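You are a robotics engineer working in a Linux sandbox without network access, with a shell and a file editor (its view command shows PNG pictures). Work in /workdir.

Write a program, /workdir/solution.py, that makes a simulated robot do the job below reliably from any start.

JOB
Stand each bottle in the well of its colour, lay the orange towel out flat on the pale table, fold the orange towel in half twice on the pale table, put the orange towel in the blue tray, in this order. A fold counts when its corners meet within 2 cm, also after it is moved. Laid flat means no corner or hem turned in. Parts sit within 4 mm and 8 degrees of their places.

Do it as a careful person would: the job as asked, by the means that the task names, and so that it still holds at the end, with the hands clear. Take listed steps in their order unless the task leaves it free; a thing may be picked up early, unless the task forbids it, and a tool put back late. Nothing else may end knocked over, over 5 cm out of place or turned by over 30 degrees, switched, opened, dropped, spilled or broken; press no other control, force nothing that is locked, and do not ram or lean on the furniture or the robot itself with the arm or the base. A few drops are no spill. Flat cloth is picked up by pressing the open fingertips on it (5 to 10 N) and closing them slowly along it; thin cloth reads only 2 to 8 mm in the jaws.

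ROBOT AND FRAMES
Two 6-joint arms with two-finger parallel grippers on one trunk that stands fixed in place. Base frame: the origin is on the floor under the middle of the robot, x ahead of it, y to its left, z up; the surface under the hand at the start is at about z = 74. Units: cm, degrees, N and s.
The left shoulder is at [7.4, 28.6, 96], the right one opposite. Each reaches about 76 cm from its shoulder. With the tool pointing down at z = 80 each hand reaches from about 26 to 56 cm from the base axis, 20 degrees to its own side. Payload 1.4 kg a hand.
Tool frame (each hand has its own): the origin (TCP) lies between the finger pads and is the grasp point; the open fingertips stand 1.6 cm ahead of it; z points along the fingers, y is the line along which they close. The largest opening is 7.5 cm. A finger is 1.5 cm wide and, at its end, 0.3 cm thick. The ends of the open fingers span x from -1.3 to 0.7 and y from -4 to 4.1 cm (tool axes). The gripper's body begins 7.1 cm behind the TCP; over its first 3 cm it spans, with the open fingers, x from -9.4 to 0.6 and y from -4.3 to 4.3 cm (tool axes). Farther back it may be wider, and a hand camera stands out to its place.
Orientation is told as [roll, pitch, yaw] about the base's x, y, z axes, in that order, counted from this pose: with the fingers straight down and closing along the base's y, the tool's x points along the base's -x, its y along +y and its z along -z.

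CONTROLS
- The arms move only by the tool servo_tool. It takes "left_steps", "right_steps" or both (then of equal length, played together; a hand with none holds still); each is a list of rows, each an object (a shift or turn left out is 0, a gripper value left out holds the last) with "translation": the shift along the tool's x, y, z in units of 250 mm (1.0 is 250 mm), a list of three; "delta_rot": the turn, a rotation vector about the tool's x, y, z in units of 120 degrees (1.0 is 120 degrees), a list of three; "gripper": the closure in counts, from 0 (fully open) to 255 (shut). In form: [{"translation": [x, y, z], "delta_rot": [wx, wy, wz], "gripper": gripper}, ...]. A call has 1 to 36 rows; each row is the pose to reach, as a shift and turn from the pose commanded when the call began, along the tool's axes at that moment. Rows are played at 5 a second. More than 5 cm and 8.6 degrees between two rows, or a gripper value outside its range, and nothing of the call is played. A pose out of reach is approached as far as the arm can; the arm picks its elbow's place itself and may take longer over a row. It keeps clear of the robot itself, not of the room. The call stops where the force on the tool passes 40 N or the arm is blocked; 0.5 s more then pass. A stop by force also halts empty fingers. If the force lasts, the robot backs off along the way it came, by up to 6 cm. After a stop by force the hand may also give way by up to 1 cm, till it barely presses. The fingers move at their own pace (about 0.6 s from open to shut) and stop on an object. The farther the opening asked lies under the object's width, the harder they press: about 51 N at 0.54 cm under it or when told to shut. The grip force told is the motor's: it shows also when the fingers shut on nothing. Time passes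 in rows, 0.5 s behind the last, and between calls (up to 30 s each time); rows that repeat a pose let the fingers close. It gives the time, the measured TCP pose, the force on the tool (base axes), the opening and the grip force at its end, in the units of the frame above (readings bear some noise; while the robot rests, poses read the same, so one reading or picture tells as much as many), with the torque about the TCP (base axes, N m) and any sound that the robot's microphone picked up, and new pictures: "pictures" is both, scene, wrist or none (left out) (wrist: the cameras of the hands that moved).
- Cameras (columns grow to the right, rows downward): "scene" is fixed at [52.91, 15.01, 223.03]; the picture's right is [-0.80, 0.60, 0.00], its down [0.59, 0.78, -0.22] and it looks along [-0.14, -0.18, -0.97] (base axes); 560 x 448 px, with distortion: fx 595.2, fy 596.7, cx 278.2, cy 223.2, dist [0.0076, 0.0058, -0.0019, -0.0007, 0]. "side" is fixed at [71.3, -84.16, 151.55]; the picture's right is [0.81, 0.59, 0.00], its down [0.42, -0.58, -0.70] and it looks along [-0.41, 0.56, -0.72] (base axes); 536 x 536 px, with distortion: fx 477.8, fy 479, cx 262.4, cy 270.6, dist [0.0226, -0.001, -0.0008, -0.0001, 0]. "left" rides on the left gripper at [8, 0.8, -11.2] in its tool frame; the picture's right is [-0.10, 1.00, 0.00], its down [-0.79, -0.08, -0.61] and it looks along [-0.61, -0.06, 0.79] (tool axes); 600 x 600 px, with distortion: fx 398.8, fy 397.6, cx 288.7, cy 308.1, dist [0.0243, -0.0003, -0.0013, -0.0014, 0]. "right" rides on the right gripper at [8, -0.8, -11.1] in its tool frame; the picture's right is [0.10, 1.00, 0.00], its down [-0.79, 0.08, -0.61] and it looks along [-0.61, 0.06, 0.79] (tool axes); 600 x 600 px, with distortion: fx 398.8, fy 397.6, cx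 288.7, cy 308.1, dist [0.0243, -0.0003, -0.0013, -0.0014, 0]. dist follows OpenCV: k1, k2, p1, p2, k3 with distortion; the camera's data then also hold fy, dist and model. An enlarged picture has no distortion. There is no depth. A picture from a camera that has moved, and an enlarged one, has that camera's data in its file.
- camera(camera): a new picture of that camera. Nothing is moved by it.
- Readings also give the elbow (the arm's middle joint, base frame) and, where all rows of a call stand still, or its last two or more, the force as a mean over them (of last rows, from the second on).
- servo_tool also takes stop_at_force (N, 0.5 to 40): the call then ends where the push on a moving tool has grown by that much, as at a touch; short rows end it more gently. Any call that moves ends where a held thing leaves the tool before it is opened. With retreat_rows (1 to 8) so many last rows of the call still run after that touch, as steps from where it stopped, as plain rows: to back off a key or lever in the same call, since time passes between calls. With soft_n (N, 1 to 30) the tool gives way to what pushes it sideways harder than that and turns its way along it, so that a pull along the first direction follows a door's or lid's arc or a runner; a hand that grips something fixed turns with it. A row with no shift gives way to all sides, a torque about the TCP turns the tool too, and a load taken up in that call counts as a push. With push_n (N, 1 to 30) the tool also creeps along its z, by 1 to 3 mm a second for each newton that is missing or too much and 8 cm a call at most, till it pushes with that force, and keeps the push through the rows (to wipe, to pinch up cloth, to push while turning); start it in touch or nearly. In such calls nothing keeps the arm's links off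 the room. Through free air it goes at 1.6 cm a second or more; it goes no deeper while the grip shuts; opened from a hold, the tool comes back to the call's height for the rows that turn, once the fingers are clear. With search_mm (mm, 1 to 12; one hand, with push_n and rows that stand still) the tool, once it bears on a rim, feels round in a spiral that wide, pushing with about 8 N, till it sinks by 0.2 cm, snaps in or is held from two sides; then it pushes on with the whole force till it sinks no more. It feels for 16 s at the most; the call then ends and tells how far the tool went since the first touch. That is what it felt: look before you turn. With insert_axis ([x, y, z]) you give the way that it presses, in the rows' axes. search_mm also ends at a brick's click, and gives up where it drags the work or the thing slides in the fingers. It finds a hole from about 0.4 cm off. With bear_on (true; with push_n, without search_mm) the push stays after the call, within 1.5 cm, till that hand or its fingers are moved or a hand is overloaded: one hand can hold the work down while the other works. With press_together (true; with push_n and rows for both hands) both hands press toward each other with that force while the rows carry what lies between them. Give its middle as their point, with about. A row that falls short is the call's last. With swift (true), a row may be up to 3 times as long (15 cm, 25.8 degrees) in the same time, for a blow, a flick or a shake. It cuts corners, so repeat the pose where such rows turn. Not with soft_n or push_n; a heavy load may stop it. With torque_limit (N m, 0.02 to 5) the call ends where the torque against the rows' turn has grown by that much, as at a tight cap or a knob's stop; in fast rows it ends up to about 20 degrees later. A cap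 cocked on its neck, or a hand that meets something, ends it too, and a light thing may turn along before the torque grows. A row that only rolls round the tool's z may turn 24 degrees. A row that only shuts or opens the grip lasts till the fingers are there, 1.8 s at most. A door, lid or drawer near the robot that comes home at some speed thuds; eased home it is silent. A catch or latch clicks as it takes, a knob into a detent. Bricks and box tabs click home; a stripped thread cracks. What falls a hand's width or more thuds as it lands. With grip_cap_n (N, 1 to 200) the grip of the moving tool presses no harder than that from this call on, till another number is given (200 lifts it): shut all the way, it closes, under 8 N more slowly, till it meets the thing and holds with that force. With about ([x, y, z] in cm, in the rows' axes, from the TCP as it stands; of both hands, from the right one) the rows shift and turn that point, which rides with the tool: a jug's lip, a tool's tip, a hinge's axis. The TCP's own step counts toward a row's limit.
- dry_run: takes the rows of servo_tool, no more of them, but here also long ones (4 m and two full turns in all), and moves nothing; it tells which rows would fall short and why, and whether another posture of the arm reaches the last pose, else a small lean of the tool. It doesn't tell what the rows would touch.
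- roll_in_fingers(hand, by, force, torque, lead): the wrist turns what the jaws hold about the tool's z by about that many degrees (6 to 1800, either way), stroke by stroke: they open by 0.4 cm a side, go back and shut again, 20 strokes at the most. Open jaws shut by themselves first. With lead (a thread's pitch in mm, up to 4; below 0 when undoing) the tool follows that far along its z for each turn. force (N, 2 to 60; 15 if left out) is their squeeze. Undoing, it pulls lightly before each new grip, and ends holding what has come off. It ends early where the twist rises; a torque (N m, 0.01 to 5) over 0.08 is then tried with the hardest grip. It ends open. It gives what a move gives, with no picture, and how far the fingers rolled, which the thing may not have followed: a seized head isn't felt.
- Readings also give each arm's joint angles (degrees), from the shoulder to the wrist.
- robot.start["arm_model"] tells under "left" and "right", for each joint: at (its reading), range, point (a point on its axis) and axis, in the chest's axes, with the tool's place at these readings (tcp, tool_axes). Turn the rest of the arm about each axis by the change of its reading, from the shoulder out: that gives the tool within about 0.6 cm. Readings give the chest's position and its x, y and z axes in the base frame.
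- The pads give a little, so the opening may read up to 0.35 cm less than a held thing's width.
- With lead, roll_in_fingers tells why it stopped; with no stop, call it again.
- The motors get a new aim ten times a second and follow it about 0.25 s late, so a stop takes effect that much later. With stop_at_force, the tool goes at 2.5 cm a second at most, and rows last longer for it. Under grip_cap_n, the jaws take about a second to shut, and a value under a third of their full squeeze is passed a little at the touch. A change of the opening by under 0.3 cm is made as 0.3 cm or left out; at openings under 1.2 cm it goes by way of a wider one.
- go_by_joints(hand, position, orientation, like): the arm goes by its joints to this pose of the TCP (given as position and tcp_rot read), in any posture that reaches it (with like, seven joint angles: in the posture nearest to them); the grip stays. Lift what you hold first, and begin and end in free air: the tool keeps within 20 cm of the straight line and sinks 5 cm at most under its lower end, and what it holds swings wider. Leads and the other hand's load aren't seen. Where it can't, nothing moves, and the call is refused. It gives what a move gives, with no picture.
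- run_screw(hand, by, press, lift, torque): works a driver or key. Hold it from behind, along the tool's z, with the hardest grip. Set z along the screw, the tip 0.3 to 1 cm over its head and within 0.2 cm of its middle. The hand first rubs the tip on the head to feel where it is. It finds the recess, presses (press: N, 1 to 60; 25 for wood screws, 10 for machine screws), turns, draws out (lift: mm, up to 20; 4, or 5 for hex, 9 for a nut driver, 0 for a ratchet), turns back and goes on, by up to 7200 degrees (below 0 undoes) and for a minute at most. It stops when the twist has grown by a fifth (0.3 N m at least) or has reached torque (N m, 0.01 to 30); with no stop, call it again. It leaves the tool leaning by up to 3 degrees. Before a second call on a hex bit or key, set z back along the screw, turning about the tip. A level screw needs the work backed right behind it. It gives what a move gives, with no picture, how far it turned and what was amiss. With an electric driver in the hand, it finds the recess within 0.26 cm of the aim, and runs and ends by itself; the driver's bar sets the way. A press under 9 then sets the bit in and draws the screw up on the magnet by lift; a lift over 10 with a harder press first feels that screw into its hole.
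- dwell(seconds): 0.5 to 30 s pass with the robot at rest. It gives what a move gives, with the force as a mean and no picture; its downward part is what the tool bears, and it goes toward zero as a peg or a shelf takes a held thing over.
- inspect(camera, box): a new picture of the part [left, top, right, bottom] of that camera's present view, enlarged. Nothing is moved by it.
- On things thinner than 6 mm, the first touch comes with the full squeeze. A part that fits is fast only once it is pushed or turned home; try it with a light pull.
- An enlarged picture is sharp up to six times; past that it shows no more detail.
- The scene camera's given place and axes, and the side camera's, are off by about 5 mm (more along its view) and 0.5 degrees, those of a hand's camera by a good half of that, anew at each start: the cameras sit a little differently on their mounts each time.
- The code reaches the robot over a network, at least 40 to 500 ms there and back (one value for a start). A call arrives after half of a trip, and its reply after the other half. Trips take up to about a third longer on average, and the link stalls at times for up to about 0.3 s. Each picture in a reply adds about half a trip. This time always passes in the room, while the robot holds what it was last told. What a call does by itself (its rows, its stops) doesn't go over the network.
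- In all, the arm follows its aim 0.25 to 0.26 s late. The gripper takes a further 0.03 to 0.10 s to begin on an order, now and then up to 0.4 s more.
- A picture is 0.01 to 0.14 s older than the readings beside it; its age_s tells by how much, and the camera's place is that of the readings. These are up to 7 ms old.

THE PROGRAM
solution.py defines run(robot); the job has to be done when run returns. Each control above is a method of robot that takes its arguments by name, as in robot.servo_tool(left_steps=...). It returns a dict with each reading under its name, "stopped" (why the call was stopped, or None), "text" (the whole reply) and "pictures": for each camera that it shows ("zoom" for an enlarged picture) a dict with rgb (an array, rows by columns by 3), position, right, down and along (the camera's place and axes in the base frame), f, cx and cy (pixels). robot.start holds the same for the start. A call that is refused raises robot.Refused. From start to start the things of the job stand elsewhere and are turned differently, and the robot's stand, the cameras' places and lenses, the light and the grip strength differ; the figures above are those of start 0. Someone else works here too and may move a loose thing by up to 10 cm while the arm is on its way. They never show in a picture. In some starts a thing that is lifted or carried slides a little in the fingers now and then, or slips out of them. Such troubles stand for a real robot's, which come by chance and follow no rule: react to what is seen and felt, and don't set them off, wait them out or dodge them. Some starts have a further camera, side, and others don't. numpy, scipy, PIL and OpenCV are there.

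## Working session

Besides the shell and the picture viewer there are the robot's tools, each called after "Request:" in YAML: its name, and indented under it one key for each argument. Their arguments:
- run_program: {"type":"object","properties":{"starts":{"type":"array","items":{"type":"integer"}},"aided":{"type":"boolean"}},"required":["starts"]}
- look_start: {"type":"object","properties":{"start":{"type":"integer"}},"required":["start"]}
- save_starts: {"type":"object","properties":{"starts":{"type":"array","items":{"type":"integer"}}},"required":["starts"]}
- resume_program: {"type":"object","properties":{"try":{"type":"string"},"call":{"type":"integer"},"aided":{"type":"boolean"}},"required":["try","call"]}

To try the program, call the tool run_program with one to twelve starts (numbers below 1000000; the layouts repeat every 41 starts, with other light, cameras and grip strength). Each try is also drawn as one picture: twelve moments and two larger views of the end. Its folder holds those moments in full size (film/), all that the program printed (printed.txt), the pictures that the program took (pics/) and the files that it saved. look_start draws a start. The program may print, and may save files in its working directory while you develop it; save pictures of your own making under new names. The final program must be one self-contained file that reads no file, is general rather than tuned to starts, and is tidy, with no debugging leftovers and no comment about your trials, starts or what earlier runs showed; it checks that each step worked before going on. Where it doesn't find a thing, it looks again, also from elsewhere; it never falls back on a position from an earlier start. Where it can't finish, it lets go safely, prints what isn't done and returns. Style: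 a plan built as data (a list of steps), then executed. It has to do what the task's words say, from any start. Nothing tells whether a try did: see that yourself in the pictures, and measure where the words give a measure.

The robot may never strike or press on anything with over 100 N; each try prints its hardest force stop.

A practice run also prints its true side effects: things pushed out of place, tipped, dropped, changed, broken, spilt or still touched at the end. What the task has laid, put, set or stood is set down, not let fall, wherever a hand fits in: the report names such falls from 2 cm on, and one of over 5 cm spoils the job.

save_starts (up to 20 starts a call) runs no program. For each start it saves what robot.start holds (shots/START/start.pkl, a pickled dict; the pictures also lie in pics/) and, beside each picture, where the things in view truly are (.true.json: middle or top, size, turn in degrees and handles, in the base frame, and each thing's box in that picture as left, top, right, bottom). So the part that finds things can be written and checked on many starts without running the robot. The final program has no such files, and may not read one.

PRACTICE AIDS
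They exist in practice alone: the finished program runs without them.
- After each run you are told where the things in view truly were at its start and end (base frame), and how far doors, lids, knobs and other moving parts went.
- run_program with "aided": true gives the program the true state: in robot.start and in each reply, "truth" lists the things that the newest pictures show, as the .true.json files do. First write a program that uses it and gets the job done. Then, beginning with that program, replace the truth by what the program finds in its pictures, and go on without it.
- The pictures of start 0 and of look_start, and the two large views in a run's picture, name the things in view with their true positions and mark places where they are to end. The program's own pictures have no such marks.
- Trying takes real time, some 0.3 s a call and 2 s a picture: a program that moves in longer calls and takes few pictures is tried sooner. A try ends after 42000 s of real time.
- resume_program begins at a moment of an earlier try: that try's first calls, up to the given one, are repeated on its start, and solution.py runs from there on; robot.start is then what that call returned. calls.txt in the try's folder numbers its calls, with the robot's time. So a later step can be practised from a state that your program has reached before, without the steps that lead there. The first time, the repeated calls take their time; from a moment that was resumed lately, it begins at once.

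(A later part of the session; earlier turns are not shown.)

Request:
run_program:
  starts: [3,4,6,22,8,9,25,26,5,11,16,21]
  aided: true

```text
start 3: the program ran to its end; ended at 360 s after 200 calls; force stops 0; side effects: none; picture: runs/063_start3/film.png
truly, at the start (base frame, cm): white bottle holder middle [40.6, 24.0, 76.3], turned -78.0 degrees; green treatment bottle middle [36.4, 7.2, 78.9], turned 128.0 degrees; blue treatment bottle middle [28.3, 33.6, 75.4], turned -8.0 degrees; yellow treatment bottle middle [28.9, 14.8, 78.9], turned 100.0 degrees; purple treatment bottle middle [42.7, 7.7, 78.9], turned 132.0 degrees; red treatment bottle middle [30.5, 21.4, 78.9], turned -98.0 degrees; orange towel middle [38.9, -24.3, 76.2], its own corners [[48.3, -25.7, 74.3], [42.6, -15.4, 74.3], [36.8, -11.0, 74.3], [25.9, -32.5, 74.5]], 29% lying open; pale table top [55.0, -34.3, 74.0], turned 90.0 degrees; towel tray top [47.6, -54.4, 74.4], turned -116.0 degrees; small project board middle [35.2, 15.5, 74.4], turned -98.0 degrees; blue tray middle [47.6, -54.4, 75.7], turned -116.0 degrees
truly, at the end (base frame, cm): white bottle holder middle [40.6, 24.0, 76.3], turned -78.0 degrees; green treatment bottle middle [36.4, 7.2, 78.9], turned 128.0 degrees; blue treatment bottle middle [28.3, 33.6, 75.4], turned -8.0 degrees; yellow treatment bottle middle [28.9, 14.8, 78.9], turned 100.0 degrees; purple treatment bottle middle [42.7, 7.7, 78.9], turned 132.0 degrees; red treatment bottle middle [30.5, 21.4, 78.9], turned -98.0 degrees; orange towel middle [50.7, -54.4, 75.7], its own corners [[41.5, -62.7, 74.7], [40.9, -62.9, 75.9], [38.3, -59.9, 75.5], [41.1, -59.3, 74.7]], 29% lying open; pale table top [55.0, -34.3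, 74.0], turned 90.0 degrees; towel tray top [47.7, -54.4, 74.4], turned -116.0 degrees
capped

start 4: the program ran to its end; ended at 299 s after 163 calls; force stops 0; side effects: none; picture: runs/063_start4/film.png
truly, at the start (base frame, cm): white bottle holder middle [44.4, 22.1, 76.3], turned -88.0 degrees; green treatment bottle middle [30.7, 33.8, 78.9], turned -176.0 degrees; blue treatment bottle middle [37.3, 33.7, 78.9], turned 178.0 degrees; yellow treatment bottle middle [25.8, 12.1, 75.4], turned -90.0 degrees; purple treatment bottle middle [25.0, 21.0, 75.4], turned -89.0 degrees; red treatment bottle middle [38.7, 18.8, 78.9], turned 2.0 degrees; orange towel middle [48.8, -18.5, 76.2], its own corners [[57.8, -18.0, 74.3], [49.9, -8.6, 74.3], [44.1, -5.4, 75.5], [37.6, -28.9, 74.5]], 30% lying open; pale table top [55.0, -29.2, 74.0], turned 90.0 degrees; towel tray top [39.5, -53.4, 74.4], turned -112.0 degrees; small project board middle [39.4, 22.0, 74.4], turned -88.0 degrees
truly, at the end (base frame, cm): white bottle holder middle [44.4, 22.1, 76.3], turned -88.0 degrees; green treatment bottle middle [30.7, 33.8, 78.9], turned -176.0 degrees; blue treatment bottle middle [37.3, 33.7, 78.9], turned 178.0 degrees; yellow treatment bottle middle [25.8, 12.1, 75.4], turned -90.0 degrees; purple treatment bottle middle [25.0, 21.0, 75.4], turned -89.0 degrees; red treatment bottle middle [38.7, 18.8, 78.9], turned 2.0 degrees; orange towel middle [52.9, -10.8, 75.2], its own corners [[40.4, -13.9, 74.3], [30.5, -18.2, 74.3], [66.7, -25.9, 74.7], [57.1, 0.7, 77.2]], 52% lying open; pale table top [55.0, -29.2, 74.0], turned 90.0 degrees; towel tray top [39.5, -53.4, 74.4], turned -112.0 degrees; blue tray middle [39.5, -53.4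, 75.7], turned -112.0 degrees; small project board middle [39.4, 22.0, 74.4], turned -88.0 degrees
lay the towel out flat: out of reach
lay the towel out flat: out of reach
lay the towel out flat: out of reach
lay the towel out flat: out of reach
capped

start 6: the program ran to its end; ended at 415 s after 231 calls; force stops 0; side effects: none; picture: runs/063_start6/film.png
truly, at the start (base frame, cm): white bottle holder middle [46.3, 24.2, 76.3], turned 96.0 degrees; green treatment bottle middle [36.6, 36.8, 78.9], turned 87.0 degrees; blue treatment bottle middle [36.1, 49.4, 75.5], turned 172.0 degrees; yellow treatment bottle middle [35.8, 21.3, 78.9], turned -87.0 degrees; purple treatment bottle middle [44.2, 42.6, 78.9], turned 178.0 degrees; red treatment bottle middle [37.2, 43.8, 78.9], turned -112.0 degrees; orange towel middle [46.3, -8.6, 76.3], its own corners [[55.5, -7.9, 74.3], [47.2, 1.2, 74.3], [38.4, 1.6, 78.1], [38.9, -21.4, 74.4]], 27% lying open; pale table top [55.0, -19.2, 74.0], turned 90.0 degrees; towel tray top [45.7, -39.9, 74.4], turned -110.0 degrees; small project board middle [40.7, 32.0, 74.4], turned -87.0 degrees; blue tray middle [45.7, -39.9, 75.7], turned -110.0 degrees
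truly, at the end (base frame, cm): white bottle holder middle [45.9, 24.1, 76.3], turned 94.0 degrees; green treatment bottle middle [36.6, 36.8, 78.9], turned 87.0 degrees; blue treatment bottle middle [36.1, 49.4, 75.5], turned 172.0 degrees; yellow treatment bottle middle [35.8, 21.3, 78.9], turned -87.0 degrees; purple treatment bottle middle [44.2, 42.6, 78.9], turned 178.0 degrees; red treatment bottle middle [37.2, 43.8, 78.9], turned -112.0 degrees; orange towel middle [46.9, -9.0, 75.3], its own corners [[54.9, -20.0, 74.3], [53.2, -19.4, 74.8], [51.9, -19.4, 74.3], [51.4, -21.2, 76.7]], 28% lying open; pale table top [55.0, -19.2, 74.0], turned 90.0 degrees; towel tray top [44.5, -43.2, 74.4], turned -110.0 degrees; blue tray middle [44.5, -43.2, 75.7], turned -110.0 degrees; folded teal t-shirt middle [37.9, -81.9, 76.9], turned -89.0 degrees; folded teal t-shirt middle [39.6, -81.4, 74.9], turned -91.0 degrees
capped

start 22: the program ran to its end; ended at 285 s after 145 calls; force stops 0; side effects: drip towel is still touched; picture: runs/063_start22/film.png
truly, at the start (base frame, cm): white bottle holder middle [39.7, 33.8, 76.3], turned 101.0 degrees; green treatment bottle middle [32.6, 8.0, 78.9], turned -40.0 degrees; blue treatment bottle middle [30.3, 32.9, 78.9], turned 127.0 degrees; yellow treatment bottle middle [30.7, 22.9, 78.9], turned 11.0 degrees; purple treatment bottle middle [42.0, 14.0, 78.9], turned -60.0 degrees; red treatment bottle middle [23.6, 14.7, 75.4], turned 90.0 degrees; orange towel middle [42.7, -13.0, 76.3], its own corners [[52.0, -13.4, 74.3], [46.7, -2.8, 74.3], [36.7, -0.6, 77.9], [33.2, -24.0, 74.3]], 27% lying open; pale table top [55.0, -29.2, 74.0], turned 90.0 degrees; towel tray top [44.6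, -51.5, 74.4], turned -110.0 degrees; small project board middle [37.1, 20.6, 74.4], turned -90.0 degrees; blue tray middle [44.6, -51.5, 75.7], turned -110.0 degrees
truly, at the end (base frame, cm): white bottle holder middle [39.7, 33.8, 76.3], turned 101.0 degrees; green treatment bottle middle [32.6, 8.0, 78.9], turned -40.0 degrees; blue treatment bottle middle [30.3, 32.9, 78.9], turned 127.0 degrees; yellow treatment bottle middle [30.7, 22.9, 78.9], turned 11.0 degrees; purple treatment bottle middle [42.0, 14.0, 78.9], turned -60.0 degrees; red treatment bottle middle [23.6, 14.7, 75.4], turned 90.0 degrees; orange towel middle [33.1, -7.9, 76.2], its own corners [[33.4, -5.7, 74.3], [36.8, -7.2, 74.3], [50.7, -6.3, 77.5], [31.1, -16.4, 78.5]], 27% lying open; pale table top [55.0, -29.2, 74.0], turned 90.0 degrees; towel tray top [44.6, -51.5, 74.4], turned -110.0 degrees; small project board middle [37.1, 20.6, 74.4], turned -90.0 degrees; blue tray middle [44.6, -51.5, 75.7], turned -110.0 degrees
lay the towel out flat: the towel's corners are out of reach
lay the towel out flat: stopped in row 15 (left hand): the held thing left the tool; the commanded pose is now the measured one
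capped

start 8: the program ran to its end; ended at 370 s after 232 calls; force stops 0; side effects: none; picture: runs/063_start8/film.png
truly, at the start (base frame, cm): white bottle holder middle [43.4, 14.4, 76.3], turned -99.0 degrees; green treatment bottle middle [36.2, 22.9, 78.9], turned 105.0 degrees; blue treatment bottle middle [37.6, 31.4, 78.9], turned -88.0 degrees; yellow treatment bottle middle [29.0, 16.8, 78.9], turned -7.0 degrees; purple treatment bottle middle [23.5, 23.7, 75.4], turned 92.0 degrees; red treatment bottle middle [35.4, 15.6, 78.9], turned -86.0 degrees; orange towel middle [44.4, -10.0, 76.3], its own corners [[53.4, -10.1, 74.3], [48.8, 0.3, 74.3], [39.0, 0.8, 79.1], [34.8, -20.7, 74.4]], 28% lying open; pale table top [55.0, -29.2, 74.0], turned 90.0 degrees; towel tray top [39.1, -41.8, 74.4], turned -73.0 degrees; small project board middle [37.0, 21.6, 74.4], turned -96.0 degrees; blue tray middle [39.1, -41.8, 75.7], turned -73.0 degrees
truly, at the end (base frame, cm): white bottle holder middle [43.4, 14.4, 76.3], turned -99.0 degrees; green treatment bottle middle [36.2, 22.9, 78.9], turned 105.0 degrees; blue treatment bottle middle [37.6, 31.4, 78.9], turned -88.0 degrees; yellow treatment bottle middle [29.0, 16.8, 78.9], turned -7.0 degrees; purple treatment bottle middle [23.5, 23.7, 75.4], turned 92.0 degrees; red treatment bottle middle [35.4, 15.6, 78.9], turned -86.0 degrees; orange towel middle [39.1, -41.3, 75.6], its own corners [[33.7, -52.9, 75.1], [32.9, -53.1, 76.3], [31.2, -51.8, 76.5], [32.1, -50.9, 74.7]], 29% lying open; pale table top [55.0, -29.2, 74.0], turned 90.0 degrees; towel tray top [39.1, -42.0, 74.4], turned -73.0 degrees; blue tray middle [39.1, -42.0, 75.7], turned -73.0 degrees
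The job is done.

start 9: the program ran to its end; ended at 440 s after 230 calls; force stops 0; side effects: none; picture: runs/063_start9/film.png
truly, at the start (base frame, cm): white bottle holder middle [39.9, 16.7, 76.3], turned -88.0 degrees; green treatment bottle middle [29.6, 11.1, 78.9], turned -88.0 degrees; blue treatment bottle middle [25.7, 20.1, 78.9], turned -21.0 degrees; yellow treatment bottle middle [30.8, 3.9, 78.9], turned 156.0 degrees; purple treatment bottle middle [31.0, 19.9, 78.9], turned 99.0 degrees; red treatment bottle middle [20.6, 8.6, 75.4], turned 91.0 degrees; orange towel middle [32.2, -23.2, 76.2], its own corners [[41.1, -23.7, 74.3], [34.7, -13.2, 74.3], [26.4, -10.9, 77.2], [22.1, -33.0, 74.3]], 29% lying open; pale table top [50.0, -34.3, 74.0], turned 90.0 degrees; towel tray top [37.1, -58.0, 74.4], turned -65.0 degrees; small project board middle [34.9, 16.5, 74.4], turned -88.0 degrees; blue tray middle [37.1, -58.0, 75.7], turned -65.0 degrees
truly, at the end (base frame, cm): white bottle holder middle [39.9, 16.7, 76.3], turned -88.0 degrees; green treatment bottle middle [29.6, 11.1, 78.9], turned -88.0 degrees; blue treatment bottle middle [25.7, 20.1, 78.9], turned -21.0 degrees; yellow treatment bottle middle [30.8, 3.9, 78.9], turned 156.0 degrees; purple treatment bottle middle [31.0, 19.9, 78.9], turned 99.0 degrees; red treatment bottle middle [20.6, 8.6, 75.4], turned 91.0 degrees; orange towel middle [37.9, -56.7, 75.6], its own corners [[31.9, -66.9, 74.7], [29.5, -67.3, 76.0], [30.9, -67.0, 75.8], [33.4, -68.8, 74.7]], 29% lying open; pale table top [50.0, -34.3, 74.0], turned 90.0 degrees; towel tray top [37.1, -58.0, 74.4], turned -65.0 degrees; blue tray middle [37.1, -58.0, 75.7], turned -65.0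 degrees; folded teal t-shirt middle [32.9, -96.9, 76.9], turned -89.0 degrees; folded teal t-shirt middle [34.6, -96.4, 74.9], turned -91.0 degrees
The job is done.

start 25: the program ran to its end; ended at 245 s after 131 calls; force stops 0; side effects: drip towel is still touched; picture: runs/063_start25/film.png
truly, at the start (base frame, cm): white bottle holder middle [39.8, 26.2, 76.3], turned -88.0 degrees; green treatment bottle middle [30.5, 34.9, 78.9], turned -8.0 degrees; blue treatment bottle middle [21.0, 14.1, 75.4], turned -83.0 degrees; yellow treatment bottle middle [32.0, 15.0, 78.9], turned -72.0 degrees; purple treatment bottle middle [20.4, 27.3, 75.4], turned 93.0 degrees; red treatment bottle middle [30.0, 25.8, 78.9], turned 69.0 degrees; orange towel middle [33.2, -14.8, 76.2], its own corners [[42.5, -13.6, 74.3], [34.8, -4.2, 74.3], [26.6, -3.5, 77.4], [23.4, -24.1, 74.5]], 30% lying open; pale table top [50.0, -24.2, 74.0], turned 90.0 degrees; towel tray top [40.7, -44.9, 74.4], turned -103.0 degrees; small project board middle [34.8, 26.1, 74.4], turned -88.0 degrees; blue tray middle [40.7, -44.9, 75.7], turned -103.0 degrees
truly, at the end (base frame, cm): white bottle holder middle [39.8, 26.2, 76.3], turned -88.0 degrees; green treatment bottle middle [30.5, 34.9, 78.9], turned -8.0 degrees; blue treatment bottle middle [21.0, 14.1, 75.4], turned -83.0 degrees; yellow treatment bottle middle [32.0, 15.0, 78.9], turned -72.0 degrees; purple treatment bottle middle [20.4, 27.3, 75.4], turned 93.0 degrees; red treatment bottle middle [30.0, 25.8, 78.9], turned 69.0 degrees; orange towel middle [45.7, -18.2, 76.0], its own corners [[50.7, -34.6, 74.3], [39.9, -13.7, 75.0], [47.2, -15.7, 76.7], [56.4, -6.3, 75.2]], 30%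 lying open; pale table top [50.0, -24.2, 74.0], turned 90.0 degrees; towel tray top [40.7, -44.9, 74.4], turned -103.0 degrees; blue tray middle [40.7, -44.9, 75.7], turned -103.0 degrees; small project board middle [34.8, 26.1, 74.4], turned -88.0 degrees
lay the towel out flat: stopped in row 9 (left hand): the held thing left the tool; the commanded pose is now the measured one
capped

start 26: the program ran to its end; ended at 314 s after 171 calls; force stops 0; side effects: none; picture: runs/063_start26/film.png
truly, at the start (base frame, cm): white bottle holder middle [38.1, 20.2, 76.3], turned -87.0 degrees; green treatment bottle middle [19.2, 27.8, 75.4], turned -87.0 degrees; blue treatment bottle middle [27.1, 30.1, 78.9], turned -87.0 degrees; yellow treatment bottle middle [31.0, 19.7, 78.9], turned -12.0 degrees; purple treatment bottle middle [29.5, 13.8, 78.9], turned 177.0 degrees; red treatment bottle middle [27.2, 8.6, 78.9], turned 5.0 degrees; orange towel middle [36.3, -28.0, 76.7], its own corners [[45.1, -30.3, 74.3], [40.6, -19.2, 74.3], [34.9, -14.8, 74.3], [25.7, -39.2, 74.7]], 28% lying open; pale table top [50.0, -34.2, 74.0], turned 90.0 degrees; towel tray top [33.5, -46.2, 74.4], turned -109.0 degrees; small project board middle [33.1, 20.0, 74.4], turned -87.0 degrees; blue tray middle [33.5, -46.2, 75.7], turned -109.0 degrees
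truly, at the end (base frame, cm): white bottle holder middle [38.1, 20.2, 76.3], turned -87.0 degrees; green treatment bottle middle [19.2, 27.8, 75.4], turned -87.0 degrees; blue treatment bottle middle [27.1, 30.1, 78.9], turned -87.0 degrees; yellow treatment bottle middle [31.0, 19.7, 78.9], turned -12.0 degrees; purple treatment bottle middle [29.5, 13.8, 78.9], turned 177.0 degrees; red treatment bottle middle [27.2, 8.6, 78.9], turned 5.0 degrees; orange towel middle [43.3, -13.9, 75.5], its own corners [[49.9, -23.7, 76.6], [49.3, -25.7, 74.3], [50.6, -25.6, 74.5], [50.4, -23.0, 75.4]], 26% lying open; pale table top [50.0, -34.2, 74.0], turned 90.0 degrees; towel tray top [32.4, -48.9, 74.4], turned -109.0 degrees; blue tray middle [32.4, -48.9, 75.7], turned -109.0 degrees; small project board middle [33.1, 20.0, 74.4], turned -87.0 degrees
capped

start 5: the program ran to its end; ended at 295 s after 139 calls; force stops 0; side effects: towel tray was pushed out of place; picture: runs/063_start5/film.png
truly, at the start (base frame, cm): white bottle holder middle [46.7, 17.2, 76.3], turned 84.0 degrees; green treatment bottle middle [37.3, 15.7, 78.9], turned -4.0 degrees; blue treatment bottle middle [29.0, 34.2, 78.9], turned 99.0 degrees; yellow treatment bottle middle [23.8, 18.9, 75.4], turned 87.0 degrees; purple treatment bottle middle [32.3, 5.8, 75.4], turned 1.0 degrees; red treatment bottle middle [22.9, 27.0, 75.4], turned -88.0 degrees; orange towel middle [43.9, -14.3, 76.3], its own corners [[53.4, -16.0, 74.3], [47.9, -5.4, 74.3], [41.7, -1.5, 74.3], [32.6, -25.2, 74.4]], 29% lying open; pale table top [55.0, -29.2, 74.0], turned 90.0 degrees; towel tray top [40.7, -42.1, 74.4], turned -84.0 degrees; small project board middle [38.2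, 22.9, 74.4], turned -89.0 degrees; blue tray middle [40.7, -42.1, 75.7], turned -84.0 degrees
truly, at the end (base frame, cm): white bottle holder middle [46.7, 17.2, 76.3], turned 84.0 degrees; green treatment bottle middle [37.3, 15.7, 78.9], turned -4.0 degrees; blue treatment bottle middle [29.0, 34.2, 78.9], turned 99.0 degrees; yellow treatment bottle middle [23.8, 18.9, 75.4], turned 87.0 degrees; purple treatment bottle middle [32.3, 5.8, 75.4], turned 1.0 degrees; red treatment bottle middle [22.9, 27.0, 75.4], turned -88.0 degrees; orange towel middle [51.3, -16.8, 74.5], its own corners [[59.4, -30.1, 74.9], [56.6, -3.3, 74.8], [29.1, -4.2, 74.6], [32.8, -33.3, 75.4]], 81% lying open; pale table top [55.0, -29.2, 74.0], turned 90.0 degrees; towel tray top [41.4, -49.3, 74.4], turned -84.0 degrees; small project board middle [38.2, 22.9, 74.4], turned -89.0 degrees; blue tray middle [41.4, -49.3, 75.7], turned -84.0 degrees
lay the towel out flat: the towel's corners are out of reach
capped

start 11: the program ran to its end; ended at 344 s after 199 calls; force stops 0; side effects: none; picture: runs/063_start11/film.png
truly, at the start (base frame, cm): white bottle holder middle [42.6, 19.4, 76.3], turned -87.0 degrees; green treatment bottle middle [28.9, 15.6, 78.9], turned -141.0 degrees; blue treatment bottle middle [31.6, 30.8, 78.9], turned 25.0 degrees; yellow treatment bottle middle [32.7, 8.4, 78.9], turned -87.0 degrees; purple treatment bottle middle [36.7, 17.8, 78.9], turned 15.0 degrees; red treatment bottle middle [30.2, 23.9, 78.9], turned 21.0 degrees; orange towel middle [38.7, -17.5, 76.5], its own corners [[47.2, -16.7, 74.3], [39.1, -7.1, 74.3], [38.0, -8.1, 76.3], [30.3, -28.1, 74.3]], 23% lying open; pale table top [55.0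, -29.2, 74.0], turned 90.0 degrees; towel tray top [48.2, -51.1, 74.4], turned -78.0 degrees; small project board middle [37.6, 19.1, 74.4], turned -87.0 degrees
truly, at the end (base frame, cm): white bottle holder middle [42.6, 19.4, 76.3], turned -87.0 degrees; green treatment bottle middle [28.9, 15.6, 78.9], turned -141.0 degrees; blue treatment bottle middle [31.6, 30.8, 78.9], turned 25.0 degrees; yellow treatment bottle middle [32.7, 8.4, 78.9], turned -87.0 degrees; purple treatment bottle middle [36.7, 17.8, 78.9], turned 15.0 degrees; red treatment bottle middle [30.2, 23.9, 78.9], turned 21.0 degrees; orange towel middle [47.9, -50.6, 75.6], its own corners [[38.9, -60.1, 74.7], [39.7, -60.6, 75.4], [38.9, -59.6, 76.4], [38.5, -58.6, 74.7]], 27% lying open; pale table top [55.0, -29.2, 74.0], turned 90.0 degrees; towel tray top [48.2, -51.1, 74.4], turned -78.0 degrees
The job is done.

start 16: the program ran to its end; ended at 274 s after 129 calls; force stops 0; side effects: drip towel is still touched; picture: runs/063_start16/film.png
truly, at the start (base frame, cm): white bottle holder middle [44.4, 27.6, 76.3], turned -96.0 degrees; green treatment bottle middle [24.9, 21.9, 75.4], turned 84.0 degrees; blue treatment bottle middle [36.9, 38.2, 78.9], turned 95.0 degrees; yellow treatment bottle middle [36.0, 11.4, 75.4], turned -6.0 degrees; purple treatment bottle middle [25.0, 33.1, 75.4], turned -97.0 degrees; red treatment bottle middle [35.9, 27.7, 78.9], turned -109.0 degrees; orange towel middle [43.4, -6.2, 76.3], its own corners [[52.8, -7.5, 74.3], [47.9, 3.2, 74.3], [41.2, 6.9, 74.3], [31.7, -15.5, 74.4]], 29% lying open; pale table top [55.0, -24.2, 74.0], turned 90.0 degrees; towel tray top [44.2, -51.7, 74.4], turned -94.0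 degrees; small project board middle [39.5, 28.2, 74.4], turned -96.0 degrees
truly, at the end (base frame, cm): white bottle holder middle [44.4, 27.6, 76.3], turned -96.0 degrees; green treatment bottle middle [24.9, 21.9, 75.4], turned 84.0 degrees; blue treatment bottle middle [36.9, 38.2, 78.9], turned 95.0 degrees; yellow treatment bottle middle [36.0, 11.4, 75.4], turned -6.0 degrees; purple treatment bottle middle [25.0, 33.1, 75.4], turned -97.0 degrees; red treatment bottle middle [35.9, 27.7, 78.9], turned -109.0 degrees; orange towel middle [36.2, -17.8, 76.3], its own corners [[30.5, -23.0, 74.3], [35.9, -6.7, 74.7], [33.0, -17.4, 77.8], [50.6, -21.2, 78.9]], 25% lying open; pale table top [55.0, -24.2, 74.0], turned 90.0 degrees; towel tray top [44.2, -51.7, 74.4], turned -94.0 degrees; blue tray middle [44.2, -51.7, 75.7], turned -94.0 degrees
lay the towel out flat: the left hand holds no cloth
capped

start 21: the program ran to its end; ended at 299 s after 151 calls; force stops 0; side effects: towel tray was pushed out of place; drip towel is still touched; picture: runs/063_start21/film.png
truly, at the start (base frame, cm): white bottle holder middle [41.9, 33.9, 76.3], turned -77.0 degrees; green treatment bottle middle [22.6, 25.5, 75.4], turned -90.0 degrees; blue treatment bottle middle [40.1, 8.4, 75.4], turned -177.0 degrees; yellow treatment bottle middle [28.6, 7.5, 75.5], turned 178.0 degrees; purple treatment bottle middle [34.3, 29.0, 78.9], turned 178.0 degrees; red treatment bottle middle [23.2, 28.5, 75.4], turned -87.0 degrees; orange towel middle [36.3, -16.3, 76.1], its own corners [[46.0, -18.7, 74.3], [41.2, -8.0, 74.3], [35.1, -2.6, 74.3], [22.8, -23.5, 74.4]], 32% lying open; pale table top [55.0, -29.2, 74.0], turned 90.0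 degrees; towel tray top [35.7, -43.8, 74.4], turned -78.0 degrees; small project board middle [38.0, 25.3, 74.4], turned -88.0 degrees; blue tray middle [35.7, -43.8, 75.7], turned -78.0 degrees
truly, at the end (base frame, cm): white bottle holder middle [41.9, 33.9, 76.3], turned -77.0 degrees; green treatment bottle middle [22.6, 25.5, 75.4], turned -90.0 degrees; blue treatment bottle middle [40.1, 8.4, 75.4], turned -177.0 degrees; yellow treatment bottle middle [28.6, 7.5, 75.5], turned 178.0 degrees; purple treatment bottle middle [34.3, 29.0, 78.9], turned 178.0 degrees; red treatment bottle middle [23.2, 28.5, 75.4], turned -87.0 degrees; orange towel middle [40.8, -5.5, 76.3], its own corners [[32.8, -10.9, 75.4], [54.7, -10.8, 77.1], [47.7, 6.1, 74.3], [39.4, -10.2, 74.3]], 25% lying open; pale table top [55.0, -29.2, 74.0], turned 90.0 degrees; towel tray top [36.9, -49.1, 74.4], turned -77.0 degrees; blue tray middle [36.9, -49.1, 75.7], turned -77.0 degrees; small project board middle [38.0, 25.3, 74.4], turned -88.0 degrees
capped
```

```bash
cd /workdir; python3 dev/g.py 063; for d in runs/063*; do echo "== $d"; grep -E "VARIANT|STEP|TROUBLE|MISHAP|LAID|span|\] tip.* [0-9.]+$|caught|pinned|\] lay " $d/log.txt | sed -E 's/TRUE.*//; s/STEP (calib|find).*//; s/array//g; s/ +/ /g; s/the towel //; s/\[([0-9]+) ([0-9]+)s\]/\1\/\2/' | cut -c1-100 | tr '\n' '|'; echo; done
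```

```text
063_start11
   3 quart (  0.3  20.4 z 0.0) ( 12.3   2.6 z 2.0) ( 12.5   1.2 z 0.0)  pairs 12 20.4 34 1.5 23 21.4 14 12.6 | 13 12.6 24 22.8
   122 half L (  0.4   0.6 z 0.6) R ( -0.7  -0.8 z 0.1)
   131 half L (  0.4   0.6 z 0.6) R (  0.4   0.7 z 0.3)
   157 quart (  0.6  -2.9 z 0.1) ( -0.6  -0.8 z 1.5) ( -1.2   0.5 z 0.6)  pairs 12 3.0 34 1.4 23 2.5 14 1.3 | 13 0.9 24 3.9
   198 quart (  0.1  -1.6 z 0.0) ( -0.1  -0.5 z 1.7) ( -0.7   0.7 z 0.7)  pairs 12 1.6 34 1.3 23 1.1 14 0.9 | 13 0.5 24 2.3
063_start16
   3 quart (-10.0  20.2 z 0.1) ( 13.2  12.9 z 0.0) ( 10.2   5.9 z 0.0)  pairs 12 22.6 34 7.7 23 24.3 14 11.8 | 13 18.5 24 24.7
   62 quart (  6.3   8.4 z 0.5) ( 23.7  10.2 z 0.1) (  4.1  14.9 z 0.2)  pairs 12 10.5 34 20.1 23 17.4 14 15.4 | 13 25.8 24 6.8
   73 quart (  6.6   8.5 z 0.6) ( 24.1   8.9 z 0.0) (  4.1  14.9 z 0.2)  pairs 12 10.7 34 20.8 23 17.5 14 15.5 | 13 25.7 24 6.9
   122 quart ( 16.4 -18.0 z 0.8) (  6.4   0.5 z 3.6) ( 16.7   3.8 z 0.4)  pairs 12 24.4 34 10.8 23 21.1 14 17.1 | 13 6.4 24 21.8
063_start21
   3 quart ( -9.6  21.7 z 0.1) ( 13.4  14.1 z 0.0) (  9.4   7.0 z 0.0)  pairs 12 23.7 34 8.1 23 24.3 14 11.7 | 13 19.4 24 24.1
   67 quart (-16.0   2.6 z 0.0) (-25.7   3.6 z 0.0) (-16.2  14.0 z 0.6)  pairs 12 16.3 34 14.0 23 9.7 14 21.4 | 13 25.9 24 11.3
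   113 quart ( -8.8  -7.7 z 5.5) ( -3.0 -32.0 z 2.8) ( -3.1 -14.0 z 3.0)  pairs 12 11.7 34 18.0 23 25.0 14 14.3 | 13 32.1 24 8.5
   144 quart (  1.1 -16.4 z 1.2) (-21.6  -6.6 z 1.2) (-15.7  -9.5 z 0.0)  pairs 12 16.4 34 6.6 23 24.8 14 18.3 | 13 22.6 24 18.1
063_start22
   3 quart ( -8.7  19.7 z 0.0) ( 14.2  14.0 z 3.6) ( 11.1   4.2 z 0.0)  pairs 12 21.6 34 10.2 23 23.7 14 11.9 | 13 19.9 24 25.1
   138 quart ( -2.4 -10.6 z 4.1) ( 21.9  -1.3 z 0.9) (  3.5  -1.5 z 0.0)  pairs 12 10.9 34 18.4 23 26.1 14 3.8 | 13 21.9 24 10.9
063_start25
   3 quart (  2.1  21.7 z 0.2) ( 17.3   7.5 z 3.1) ( 12.1   1.1 z 0.0)  pairs 12 21.8 34 8.2 23 20.8 14 12.2 | 13 18.8 24 22.9
   60 quart ( -0.7  -0.2 z 0.0) ( -2.8  11.0 z 0.0) ( 16.4  12.6 z 1.3)  pairs 12 0.7 34 19.2 23 11.5 14 20.7 | 13 11.4 24 21.3
   125 quart ( -5.6  28.3 z 0.9) (-10.3  16.3 z 2.5) (-17.8  15.5 z 0.5)  pairs 12 28.9 34 7.5 23 12.9 14 23.6 | 13 19.3 24 17.7
063_start26
   3 quart ( -8.7  19.5 z 0.4) ( 15.6  10.1 z 0.0) ( 11.1   4.4 z 0.0)  pairs 12 21.3 34 7.2 23 26.1 14 12.0 | 13 18.6 24 24.9
   134 half L (  0.3   0.3 z 1.4) R (  1.0   0.4 z 0.5)
   143 half L (  0.3   0.3 z 1.4) R (  0.9   0.5 z 0.5)
   170 quart ( -0.1   1.3 z 0.2) ( -2.7   1.1 z 1.1) ( -2.0   0.6 z 2.3)  pairs 12 1.3 34 0.9 23 2.6 14 2.1 | 13 2.9 24 2.0
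063_start3
   3 quart ( 11.4  20.5 z 0.2) ( 18.5  -2.6 z 0.0) ( 11.3  -3.4 z 0.0)  pairs 12 23.4 34 7.3 23 24.1 14 11.8 | 13 18.7 24 23.9
   122 half L (  0.3   0.7 z 0.7) R (  0.8   0.6 z 0.9)
   131 half L (  0.4   0.7 z 0.7) R (  0.7   0.7 z 0.9)
   158 quart (  0.7  -0.7 z 0.0) ( -0.6   3.3 z 1.5) ( -1.3   3.7 z 0.9)  pairs 12 1.0 34 0.9 23 4.2 14 3.9 | 13 3.3 24 4.8
   199 quart (  0.5  -3.4 z 0.0) (  3.3  -2.7 z 0.8) (  0.6   0.2 z 1.2)  pairs 12 3.4 34 4.0 23 2.9 14 0.6 | 13 4.3 24 3.6
063_start4
   3 quart ( 12.9  19.0 z 0.2) ( 18.0  -4.9 z 1.2) ( 11.3  -4.7 z 0.0)  pairs 12 23.0 34 6.6 23 24.4 14 12.3 | 13 18.6 24 23.7
   57 quart (-11.1 -19.6 z 0.0) (-30.8  -7.7 z 0.4) (-19.0 -11.5 z 2.2)  pairs 12 22.6 34 12.4 23 23.0 14 22.2 | 13 31.7 24 11.3
   116 quart ( 19.8  -5.4 z 1.8) (  2.8  -4.6 z 0.0) ( -4.4  -5.5 z 0.0)  pairs 12 20.5 34 7.3 23 17.0 14 7.0 | 13 5.4 24 24.2
   162 half L (-36.6   5.5 z 0.4) R (-15.8 -15.6 z 2.9)
063_start5
   3 quart (-10.0  20.4 z 0.1) ( 14.0  12.3 z 0.0) ( 10.4   5.9 z 0.0)  pairs 12 22.7 34 7.3 23 25.4 14 11.9 | 13 18.6 24 25.0
063_start6
   3 quart ( -7.9  19.9 z 0.1) ( 14.2  13.4 z 3.8) ( 11.2   5.2 z 0.0)  pairs 12 21.4 34 8.8 23 23.0 14 12.3 | 13 19.6 24 24.1
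   68 quart ( 20.9  15.0 z 1.4) ( -0.2   8.0 z 2.4) ( -5.9  -4.3 z 0.0)  pairs 12 25.7 34 13.6 23 22.2 14 7.3 | 13 8.0 24 33.1
   101 quart ( 19.0  -7.4 z 0.1) (  1.7   3.4 z 0.1) (-10.0  -7.6 z 0.1)  pairs 12 20.4 34 16.0 23 20.4 14 12.5 | 13 3.8 24 29.0
   196 half L (  0.5  -0.5 z 1.2) R (  0.4  -0.2 z 0.5)
   205 half L (  0.6  -0.5 z 1.2) R (  0.2  -0.3 z 0.5)
   230 quart (  1.5  -3.4 z 2.4) ( -0.3  -3.0 z 0.0) ( -0.4  -1.7 z 0.5)  pairs 12 3.7 34 1.3 23 1.9 14 1.8 | 13 3.1 24 2.5
063_start8
   3 quart ( -7.1  20.2 z 0.1) ( 13.3  12.2 z 4.8) ( 11.1   2.6 z 0.0)  pairs 12 21.4 34 9.8 23 21.9 14 11.4 | 13 18.1 24 25.2
   143 half L (  0.5   0.4 z 0.7) R (  0.7   0.4 z 0.3)
   152 half L (  0.4   0.4 z 0.7) R (  0.5   0.2 z 0.5)
   178 quart (  0.1   2.3 z 0.4) ( -1.2   3.7 z 1.3) ( -0.3   2.1 z 1.7)  pairs 12 2.3 34 1.8 23 1.9 14 2.1 | 13 3.9 24 0.4
   222 quart ( -0.7   2.4 z 0.4) (  0.2   2.2 z 1.6) (  1.3   0.5 z 1.8)  pairs 12 2.5 34 2.0 23 0.9 14 1.4 | 13 2.2 24 2.8
   231 quart ( -0.7   2.5 z 0.4) (  0.2   2.3 z 1.6) (  1.2   0.5 z 1.8)  pairs 12 2.6 34 2.1 23 0.8 14 1.3 | 13 2.3 24 2.7
063_start9
   3 quart ( -2.4  21.0 z 0.0) ( 17.0   9.6 z 2.9) ( 12.0   2.5 z 0.0)  pairs 12 21.2 34 8.6 23 22.5 14 12.3 | 13 19.5 24 23.5
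   59 quart ( -1.2 -11.0 z 3.6) ( 23.0   3.5 z 2.7) (  8.0   1.4 z 0.1)  pairs 12 11.0 34 15.1 23 28.2 14 8.1 | 13 23.3 24 15.4
   152 half L (  0.9   0.6 z 0.5) R (  1.6   0.3 z 0.7)
   161 half L (  0.9   0.7 z 0.5) R (  1.4   0.3 z 0.7)
   186 quart ( -2.7  -0.1 z 0.0) ( -1.4   4.0 z 1.7) (  0.0   3.7 z 3.1)  pairs 12 2.7 34 1.4 23 4.3 14 3.7 | 13 4.2 24 4.7
   229 quart ( -0.5   2.4 z 0.0) (  0.9  -0.4 z 1.1) (  2.3  -0.7 z 1.3)  pairs 12 2.4 34 1.4 23 3.1 14 2.4 | 13 1.0 24 4.2
== runs/063_start11
0/0 VARIANT 68|0/0 |21/24 |24/28 |27/36 STEP lay out flat 1|27/36 tip right [ 34.46 -26.76 75.4 ] 14 0.0|45/79 caught 49.84 0.23 |58/105 tip left [34.28 -6.38 75.4 ] -54 0.22|65/123 span 18.63 25.35|72/137 LAID shake_out|75/143 STEP lay out flat 2|94/182 LAID draw_out|97/186 STEP fold in half 1|108/204 pinned {'left': ([ 0.03, 12.1 , 0.17]), 'right': ([ 0.15, -12.68, 0.43])} [0.55, 0.52]|123/226 STEP turn the halved towel 1|132/247 STEP fold in half again 1|143/264 pinned {'left': ([0.42, 7.3 , 0.38]), 'right': ([ 0.01, -6.92, 0.88])} [0.87, 1.1]|158/281 STEP put in the tray 1|185/322 lay 17.5 50|
== runs/063_start16
0/0 VARIANT 68|0/0 |21/29 |24/33 |27/41 STEP lay out flat 1|27/41 tip right [ 45.02 -12.87 75.4 ] -176 1.0|50/96 caught 29.0 0.39 |63/122 tip left [49.2 -8.97 75.4 ] -175 8.02|69/137 MISHAP the left hand holds no cloth|69/137 TROUBLE the left hand holds no cloth|74/143 STEP lay out flat 2|74/143 tip left [29.13 -4.56 75.4 ] -78 0.36|94/187 caught 35.21 3.13 |107/218 caught 34.34 0.28 |123/257 tip right [ 48.96 -20.1 75.4 ] -161 1.82|
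== runs/063_start21
0/0 VARIANT 68|0/0 |21/24 |24/29 |26/29 STEP make room for 1|37/51 STEP lay out flat 1|37/51 tip right [ 26.25 -23.33 75.4 ] 38 1.12|55/92 caught 44.6 0.26 |68/115 tip left [ 48.8 -11.48 75.4 ] -150 7.31|85/151 caught 51.8 0.26 |97/176 tip right [ 39.33 -24.93 75.4 ] 52 0.0|104/193 span 18.3 24.15|111/208 LAID shake_out|114/212 STEP lay out flat 2|114/212 tip right [ 51.94 -32.82 75.4 ] 92 0.2|133/259 caught 40.86 0.26 |145/286 tip left [ 51.79 -12.52 75.4 ] -119 6.27|
== runs/063_start22
0/0 VARIANT 44|0/0 |21/25 |24/29 |27/37 STEP lay out flat 1|27/37 tip right [ 36.15 -23.52 75.4 ] 9 0.0|45/80 caught 48.4 0.19 |58/106 tip left [28.76 -6.77 75.4 ] -42 1.44|65/125 span 18.03 25.72|74/143 LAID shake_out|77/148 STEP lay out flat 2|77/148 TROUBLE the towel's corners are out of reach|80/151 STEP lay out flat 3|89/168 STEP lay out flat 4|103/197 TROUBLE stopped in row 15 (left hand): the held thing left the tool; the commanded pose is n|110/207 STEP lay out flat 5|110/207 tip right [ 41.73 -28.82 75.4 ] 55 0.53|127/248 caught 44.16 0.25 |139/271 tip left [49.56 -7.64 75.4 ] -169 6.52|
== runs/063_start25
0/0 VARIANT 56|0/0 |21/23 |24/27 |27/34 STEP lay out flat 1|27/34 tip right [ 24.5 -25.3 75.4] 165 0.04|47/78 caught 37.02 0.22 |61/104 tip left [48.56 -4.92 75.4 ] -165 3.41|78/139 caught 50.06 0.28 |89/160 tip right [ 33.06 -14.78 75.4 ] 59 0.0|96/177 span 17 24.25|104/193 LAID shake_out|107/198 STEP lay out flat 2|118/217 TROUBLE stopped in row 9 (left hand): the held thing left the tool; the commanded pose is no|126/234 STEP lay out flat 3|126/234 tip right [ 37.41 -18.42 75.4 ] -13 0.71|
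== runs/063_start26
0/0 VARIANT 56|0/0 |21/25 |24/30 |27/36 STEP make room for 1|37/50 STEP lay out flat 1|37/50 tip right [ 42.27 -21.04 75.4 ] -111 6.99|56/103 caught 48.74 0.29 |69/129 tip left [32.24 -5.52 75.4 ] -45 0.17|76/148 span 17.37 25.96|84/165 LAID shake_out|87/171 STEP lay out flat 2|106/210 LAID draw_out|109/214 STEP fold in half 1|120/231 pinned {'left': ([ 0.16, 12.17, 0.62]), 'right': ([ 0.16, -11.9 , 0.29])} [0.53, 0.49]|135/251 STEP turn the halved towel 1|144/274 STEP fold in half again 1|156/294 pinned {'left': ([0.07, 7.96, 0.98]), 'right': ([ 0.35, -6.79, 1.05])} [0.98, 0.85]|171/313 STEP lay out flat 3|
== runs/063_start3
0/0 VARIANT 44|0/0 |21/25 |24/29 |27/36 STEP lay out flat 1|27/36 tip right [ 31.95 -30.94 75.4 ] 8 0.0|45/83 caught 47.05 0.31 |58/109 tip left [32.25 -7.43 75.4 ] -47 0.17|65/127 span 18.68 25.48|73/144 LAID shake_out|76/149 STEP lay out flat 2|95/189 LAID draw_out|98/194 STEP fold in half 1|108/212 pinned {'left': ([ 0.19, 11.87, 0.37]), 'right': ([ 0.1 , -12.76, 0.11])} [0.56, 0.54]|123/235 STEP turn the halved towel 1|132/256 STEP fold in half again 1|144/275 pinned {'left': ([0.26, 7.31, 0.66]), 'right': ([ 0. , -6.71, 0.5 ])} [1.04, 1.05]|159/293 STEP put in the tray 1|186/336 lay 17.5 50|200/359 STEP lay out flat 3|
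== runs/063_start4
0/0 VARIANT 44|0/0 |21/23 |24/27 |27/33 STEP lay out flat 1|27/33 tip right [ 41.21 -27.68 75.4 ] 16 0.0|45/75 caught 44.78 0.27 |58/98 tip left [49.62 -6.7 75.4 ] -168 6.31|70/122 MISHAP out of reach|73/124 MISHAP out of reach|76/127 MISHAP out of reach|76/127 TROUBLE out of reach|82/132 TROUBLE out of reach|84/134 TROUBLE out of reach|86/136 TROUBLE out of reach|86/136 STEP lay out flat 2|86/136 tip right [ 32.79 -12.31 75.4 ] 108 0.0|105/178 caught 41.13 0.09 |117/200 tip left [47.17 -9.17 75.4 ] -122 1.72|133/237 caught 48.95 0.34 |145/261 tip right [ 31.34 -19.17 75.4 ] 45 0.06|152/277 span 17 23.33|160/293 LAID shake_out|163/299 STEP lay out flat 3|
== runs/063_start5
0/0 VARIANT 68|0/0 |21/28 |24/34 |27/40 STEP make room for 1|37/59 STEP lay out flat 1|37/59 tip right [ 37.06 -24.25 75.4 ] 20 0.0|55/109 caught 49.67 0.16 |68/137 tip left [ 33.69 -10.84 75.4 ] -49 0.6|75/156 span 18.28 25.59|82/172 LAID shake_out|85/177 STEP lay out flat 2|85/177 TROUBLE the towel's corners are out of reach|88/179 STEP lay out flat 3|97/202 STEP lay out flat 4|116/246 LAID draw_out|119/250 STEP lay out flat 5|136/289 LAID shake_out|139/294 STEP lay out flat 6|
== runs/063_start6
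0/0 VARIANT 44|0/0 |21/23 |24/26 |27/33 STEP make room for 1|37/50 STEP lay out flat 1|37/50 tip right [ 41.68 -19.43 75.4 ] 30 0.13|55/92 caught 46.0 0.28 |69/119 tip right [52.08 -1.85 75.4 ] 119 0.92|89/162 caught 45.26 0.28 |102/188 tip left [52.22 -2.49 75.4 ] -178 8.51|119/222 caught 51.34 0.2 |131/248 tip right [ 30.09 -15.22 75.4 ] 34 0.11|138/264 span 17.92 24.55|146/280 LAID shake_out|149/284 STEP lay out flat 2|168/322 LAID draw_out|171/327 STEP fold in half 1|182/342 pinned {'left': ([ 0.1 , 12.53, 0.74]), 'right': ([ 0.12, -12.13, 0.35])} [0.52, 0.52]|197/361 STEP turn the halved towel 1|206/382 STEP fold in half again 1|216/397 pinned {'left': ([0.33, 7.57, 1.13]), 'right': ([ 0.1 , -6.93, 0.93])} [0.84, 0.8]|231/415 STEP lay out flat 3|
== runs/063_start8
0/0 VARIANT 56|0/0 |21/22 |24/27 |27/34 STEP make room for 1|36/46 STEP make room for 2|47/61 STEP lay out flat 1|47/61 tip right [ 38.28 -20.31 75.4 ] 101 0.0|65/104 caught 47.05 0.22 |78/129 tip left [ 34.46 -10.01 75.4 ] -61 0.47|85/147 span 17.73 26.64|93/163 LAID shake_out|96/168 STEP lay out flat 2|115/206 LAID draw_out|118/208 STEP fold in half 1|129/223 pinned {'left': ([ 0.07, 11.61, 0.65]), 'right': ([ 0.07, -12.02, 0.21])} [0.53, 0.56]|144/242 STEP turn the halved towel 1|153/262 STEP fold in half again 1|164/278 pinned {'left': ([0.22, 7.18, 0.92]), 'right': ([ 0.19, -6.62, 0.67])} [0.82, 0.88]|179/295 STEP put in the tray 1|207/335 lay 17.5 50|223/354 STEP put the tray back 1|
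== runs/063_start9
0/0 VARIANT 56|0/0 |21/28 |24/31 |27/39 STEP lay out flat 1|27/39 tip right [ 30.95 -30.4 75.4 ] 38 0.06|47/86 caught 40.16 0.24 |60/116 tip left [ 47.53 -14.72 75.4 ] -151 5.28|77/156 caught 49.62 0.24 |89/183 tip right [ 33.88 -25.92 75.4 ] 50 0.0|96/200 span 17.26 24.86|103/216 LAID shake_out|106/221 STEP lay out flat 2|125/263 LAID draw_out|128/267 STEP fold in half 1|138/284 pinned {'left': ([ 0.22, 11.99, 0.67]), 'right': ([ 0.07, -12.04, 0.31])} [0.4, 0.53]|153/307 STEP turn the halved towel 1|162/330 STEP fold in half again 1|172/348 pinned {'left': ([0.28, 7.39, 1.21]), 'right': ([ 0.28, -6.85, 0.83])} [0.86, 0.88]|187/369 STEP put in the tray 1|214/416 lay 17.5 30|
```

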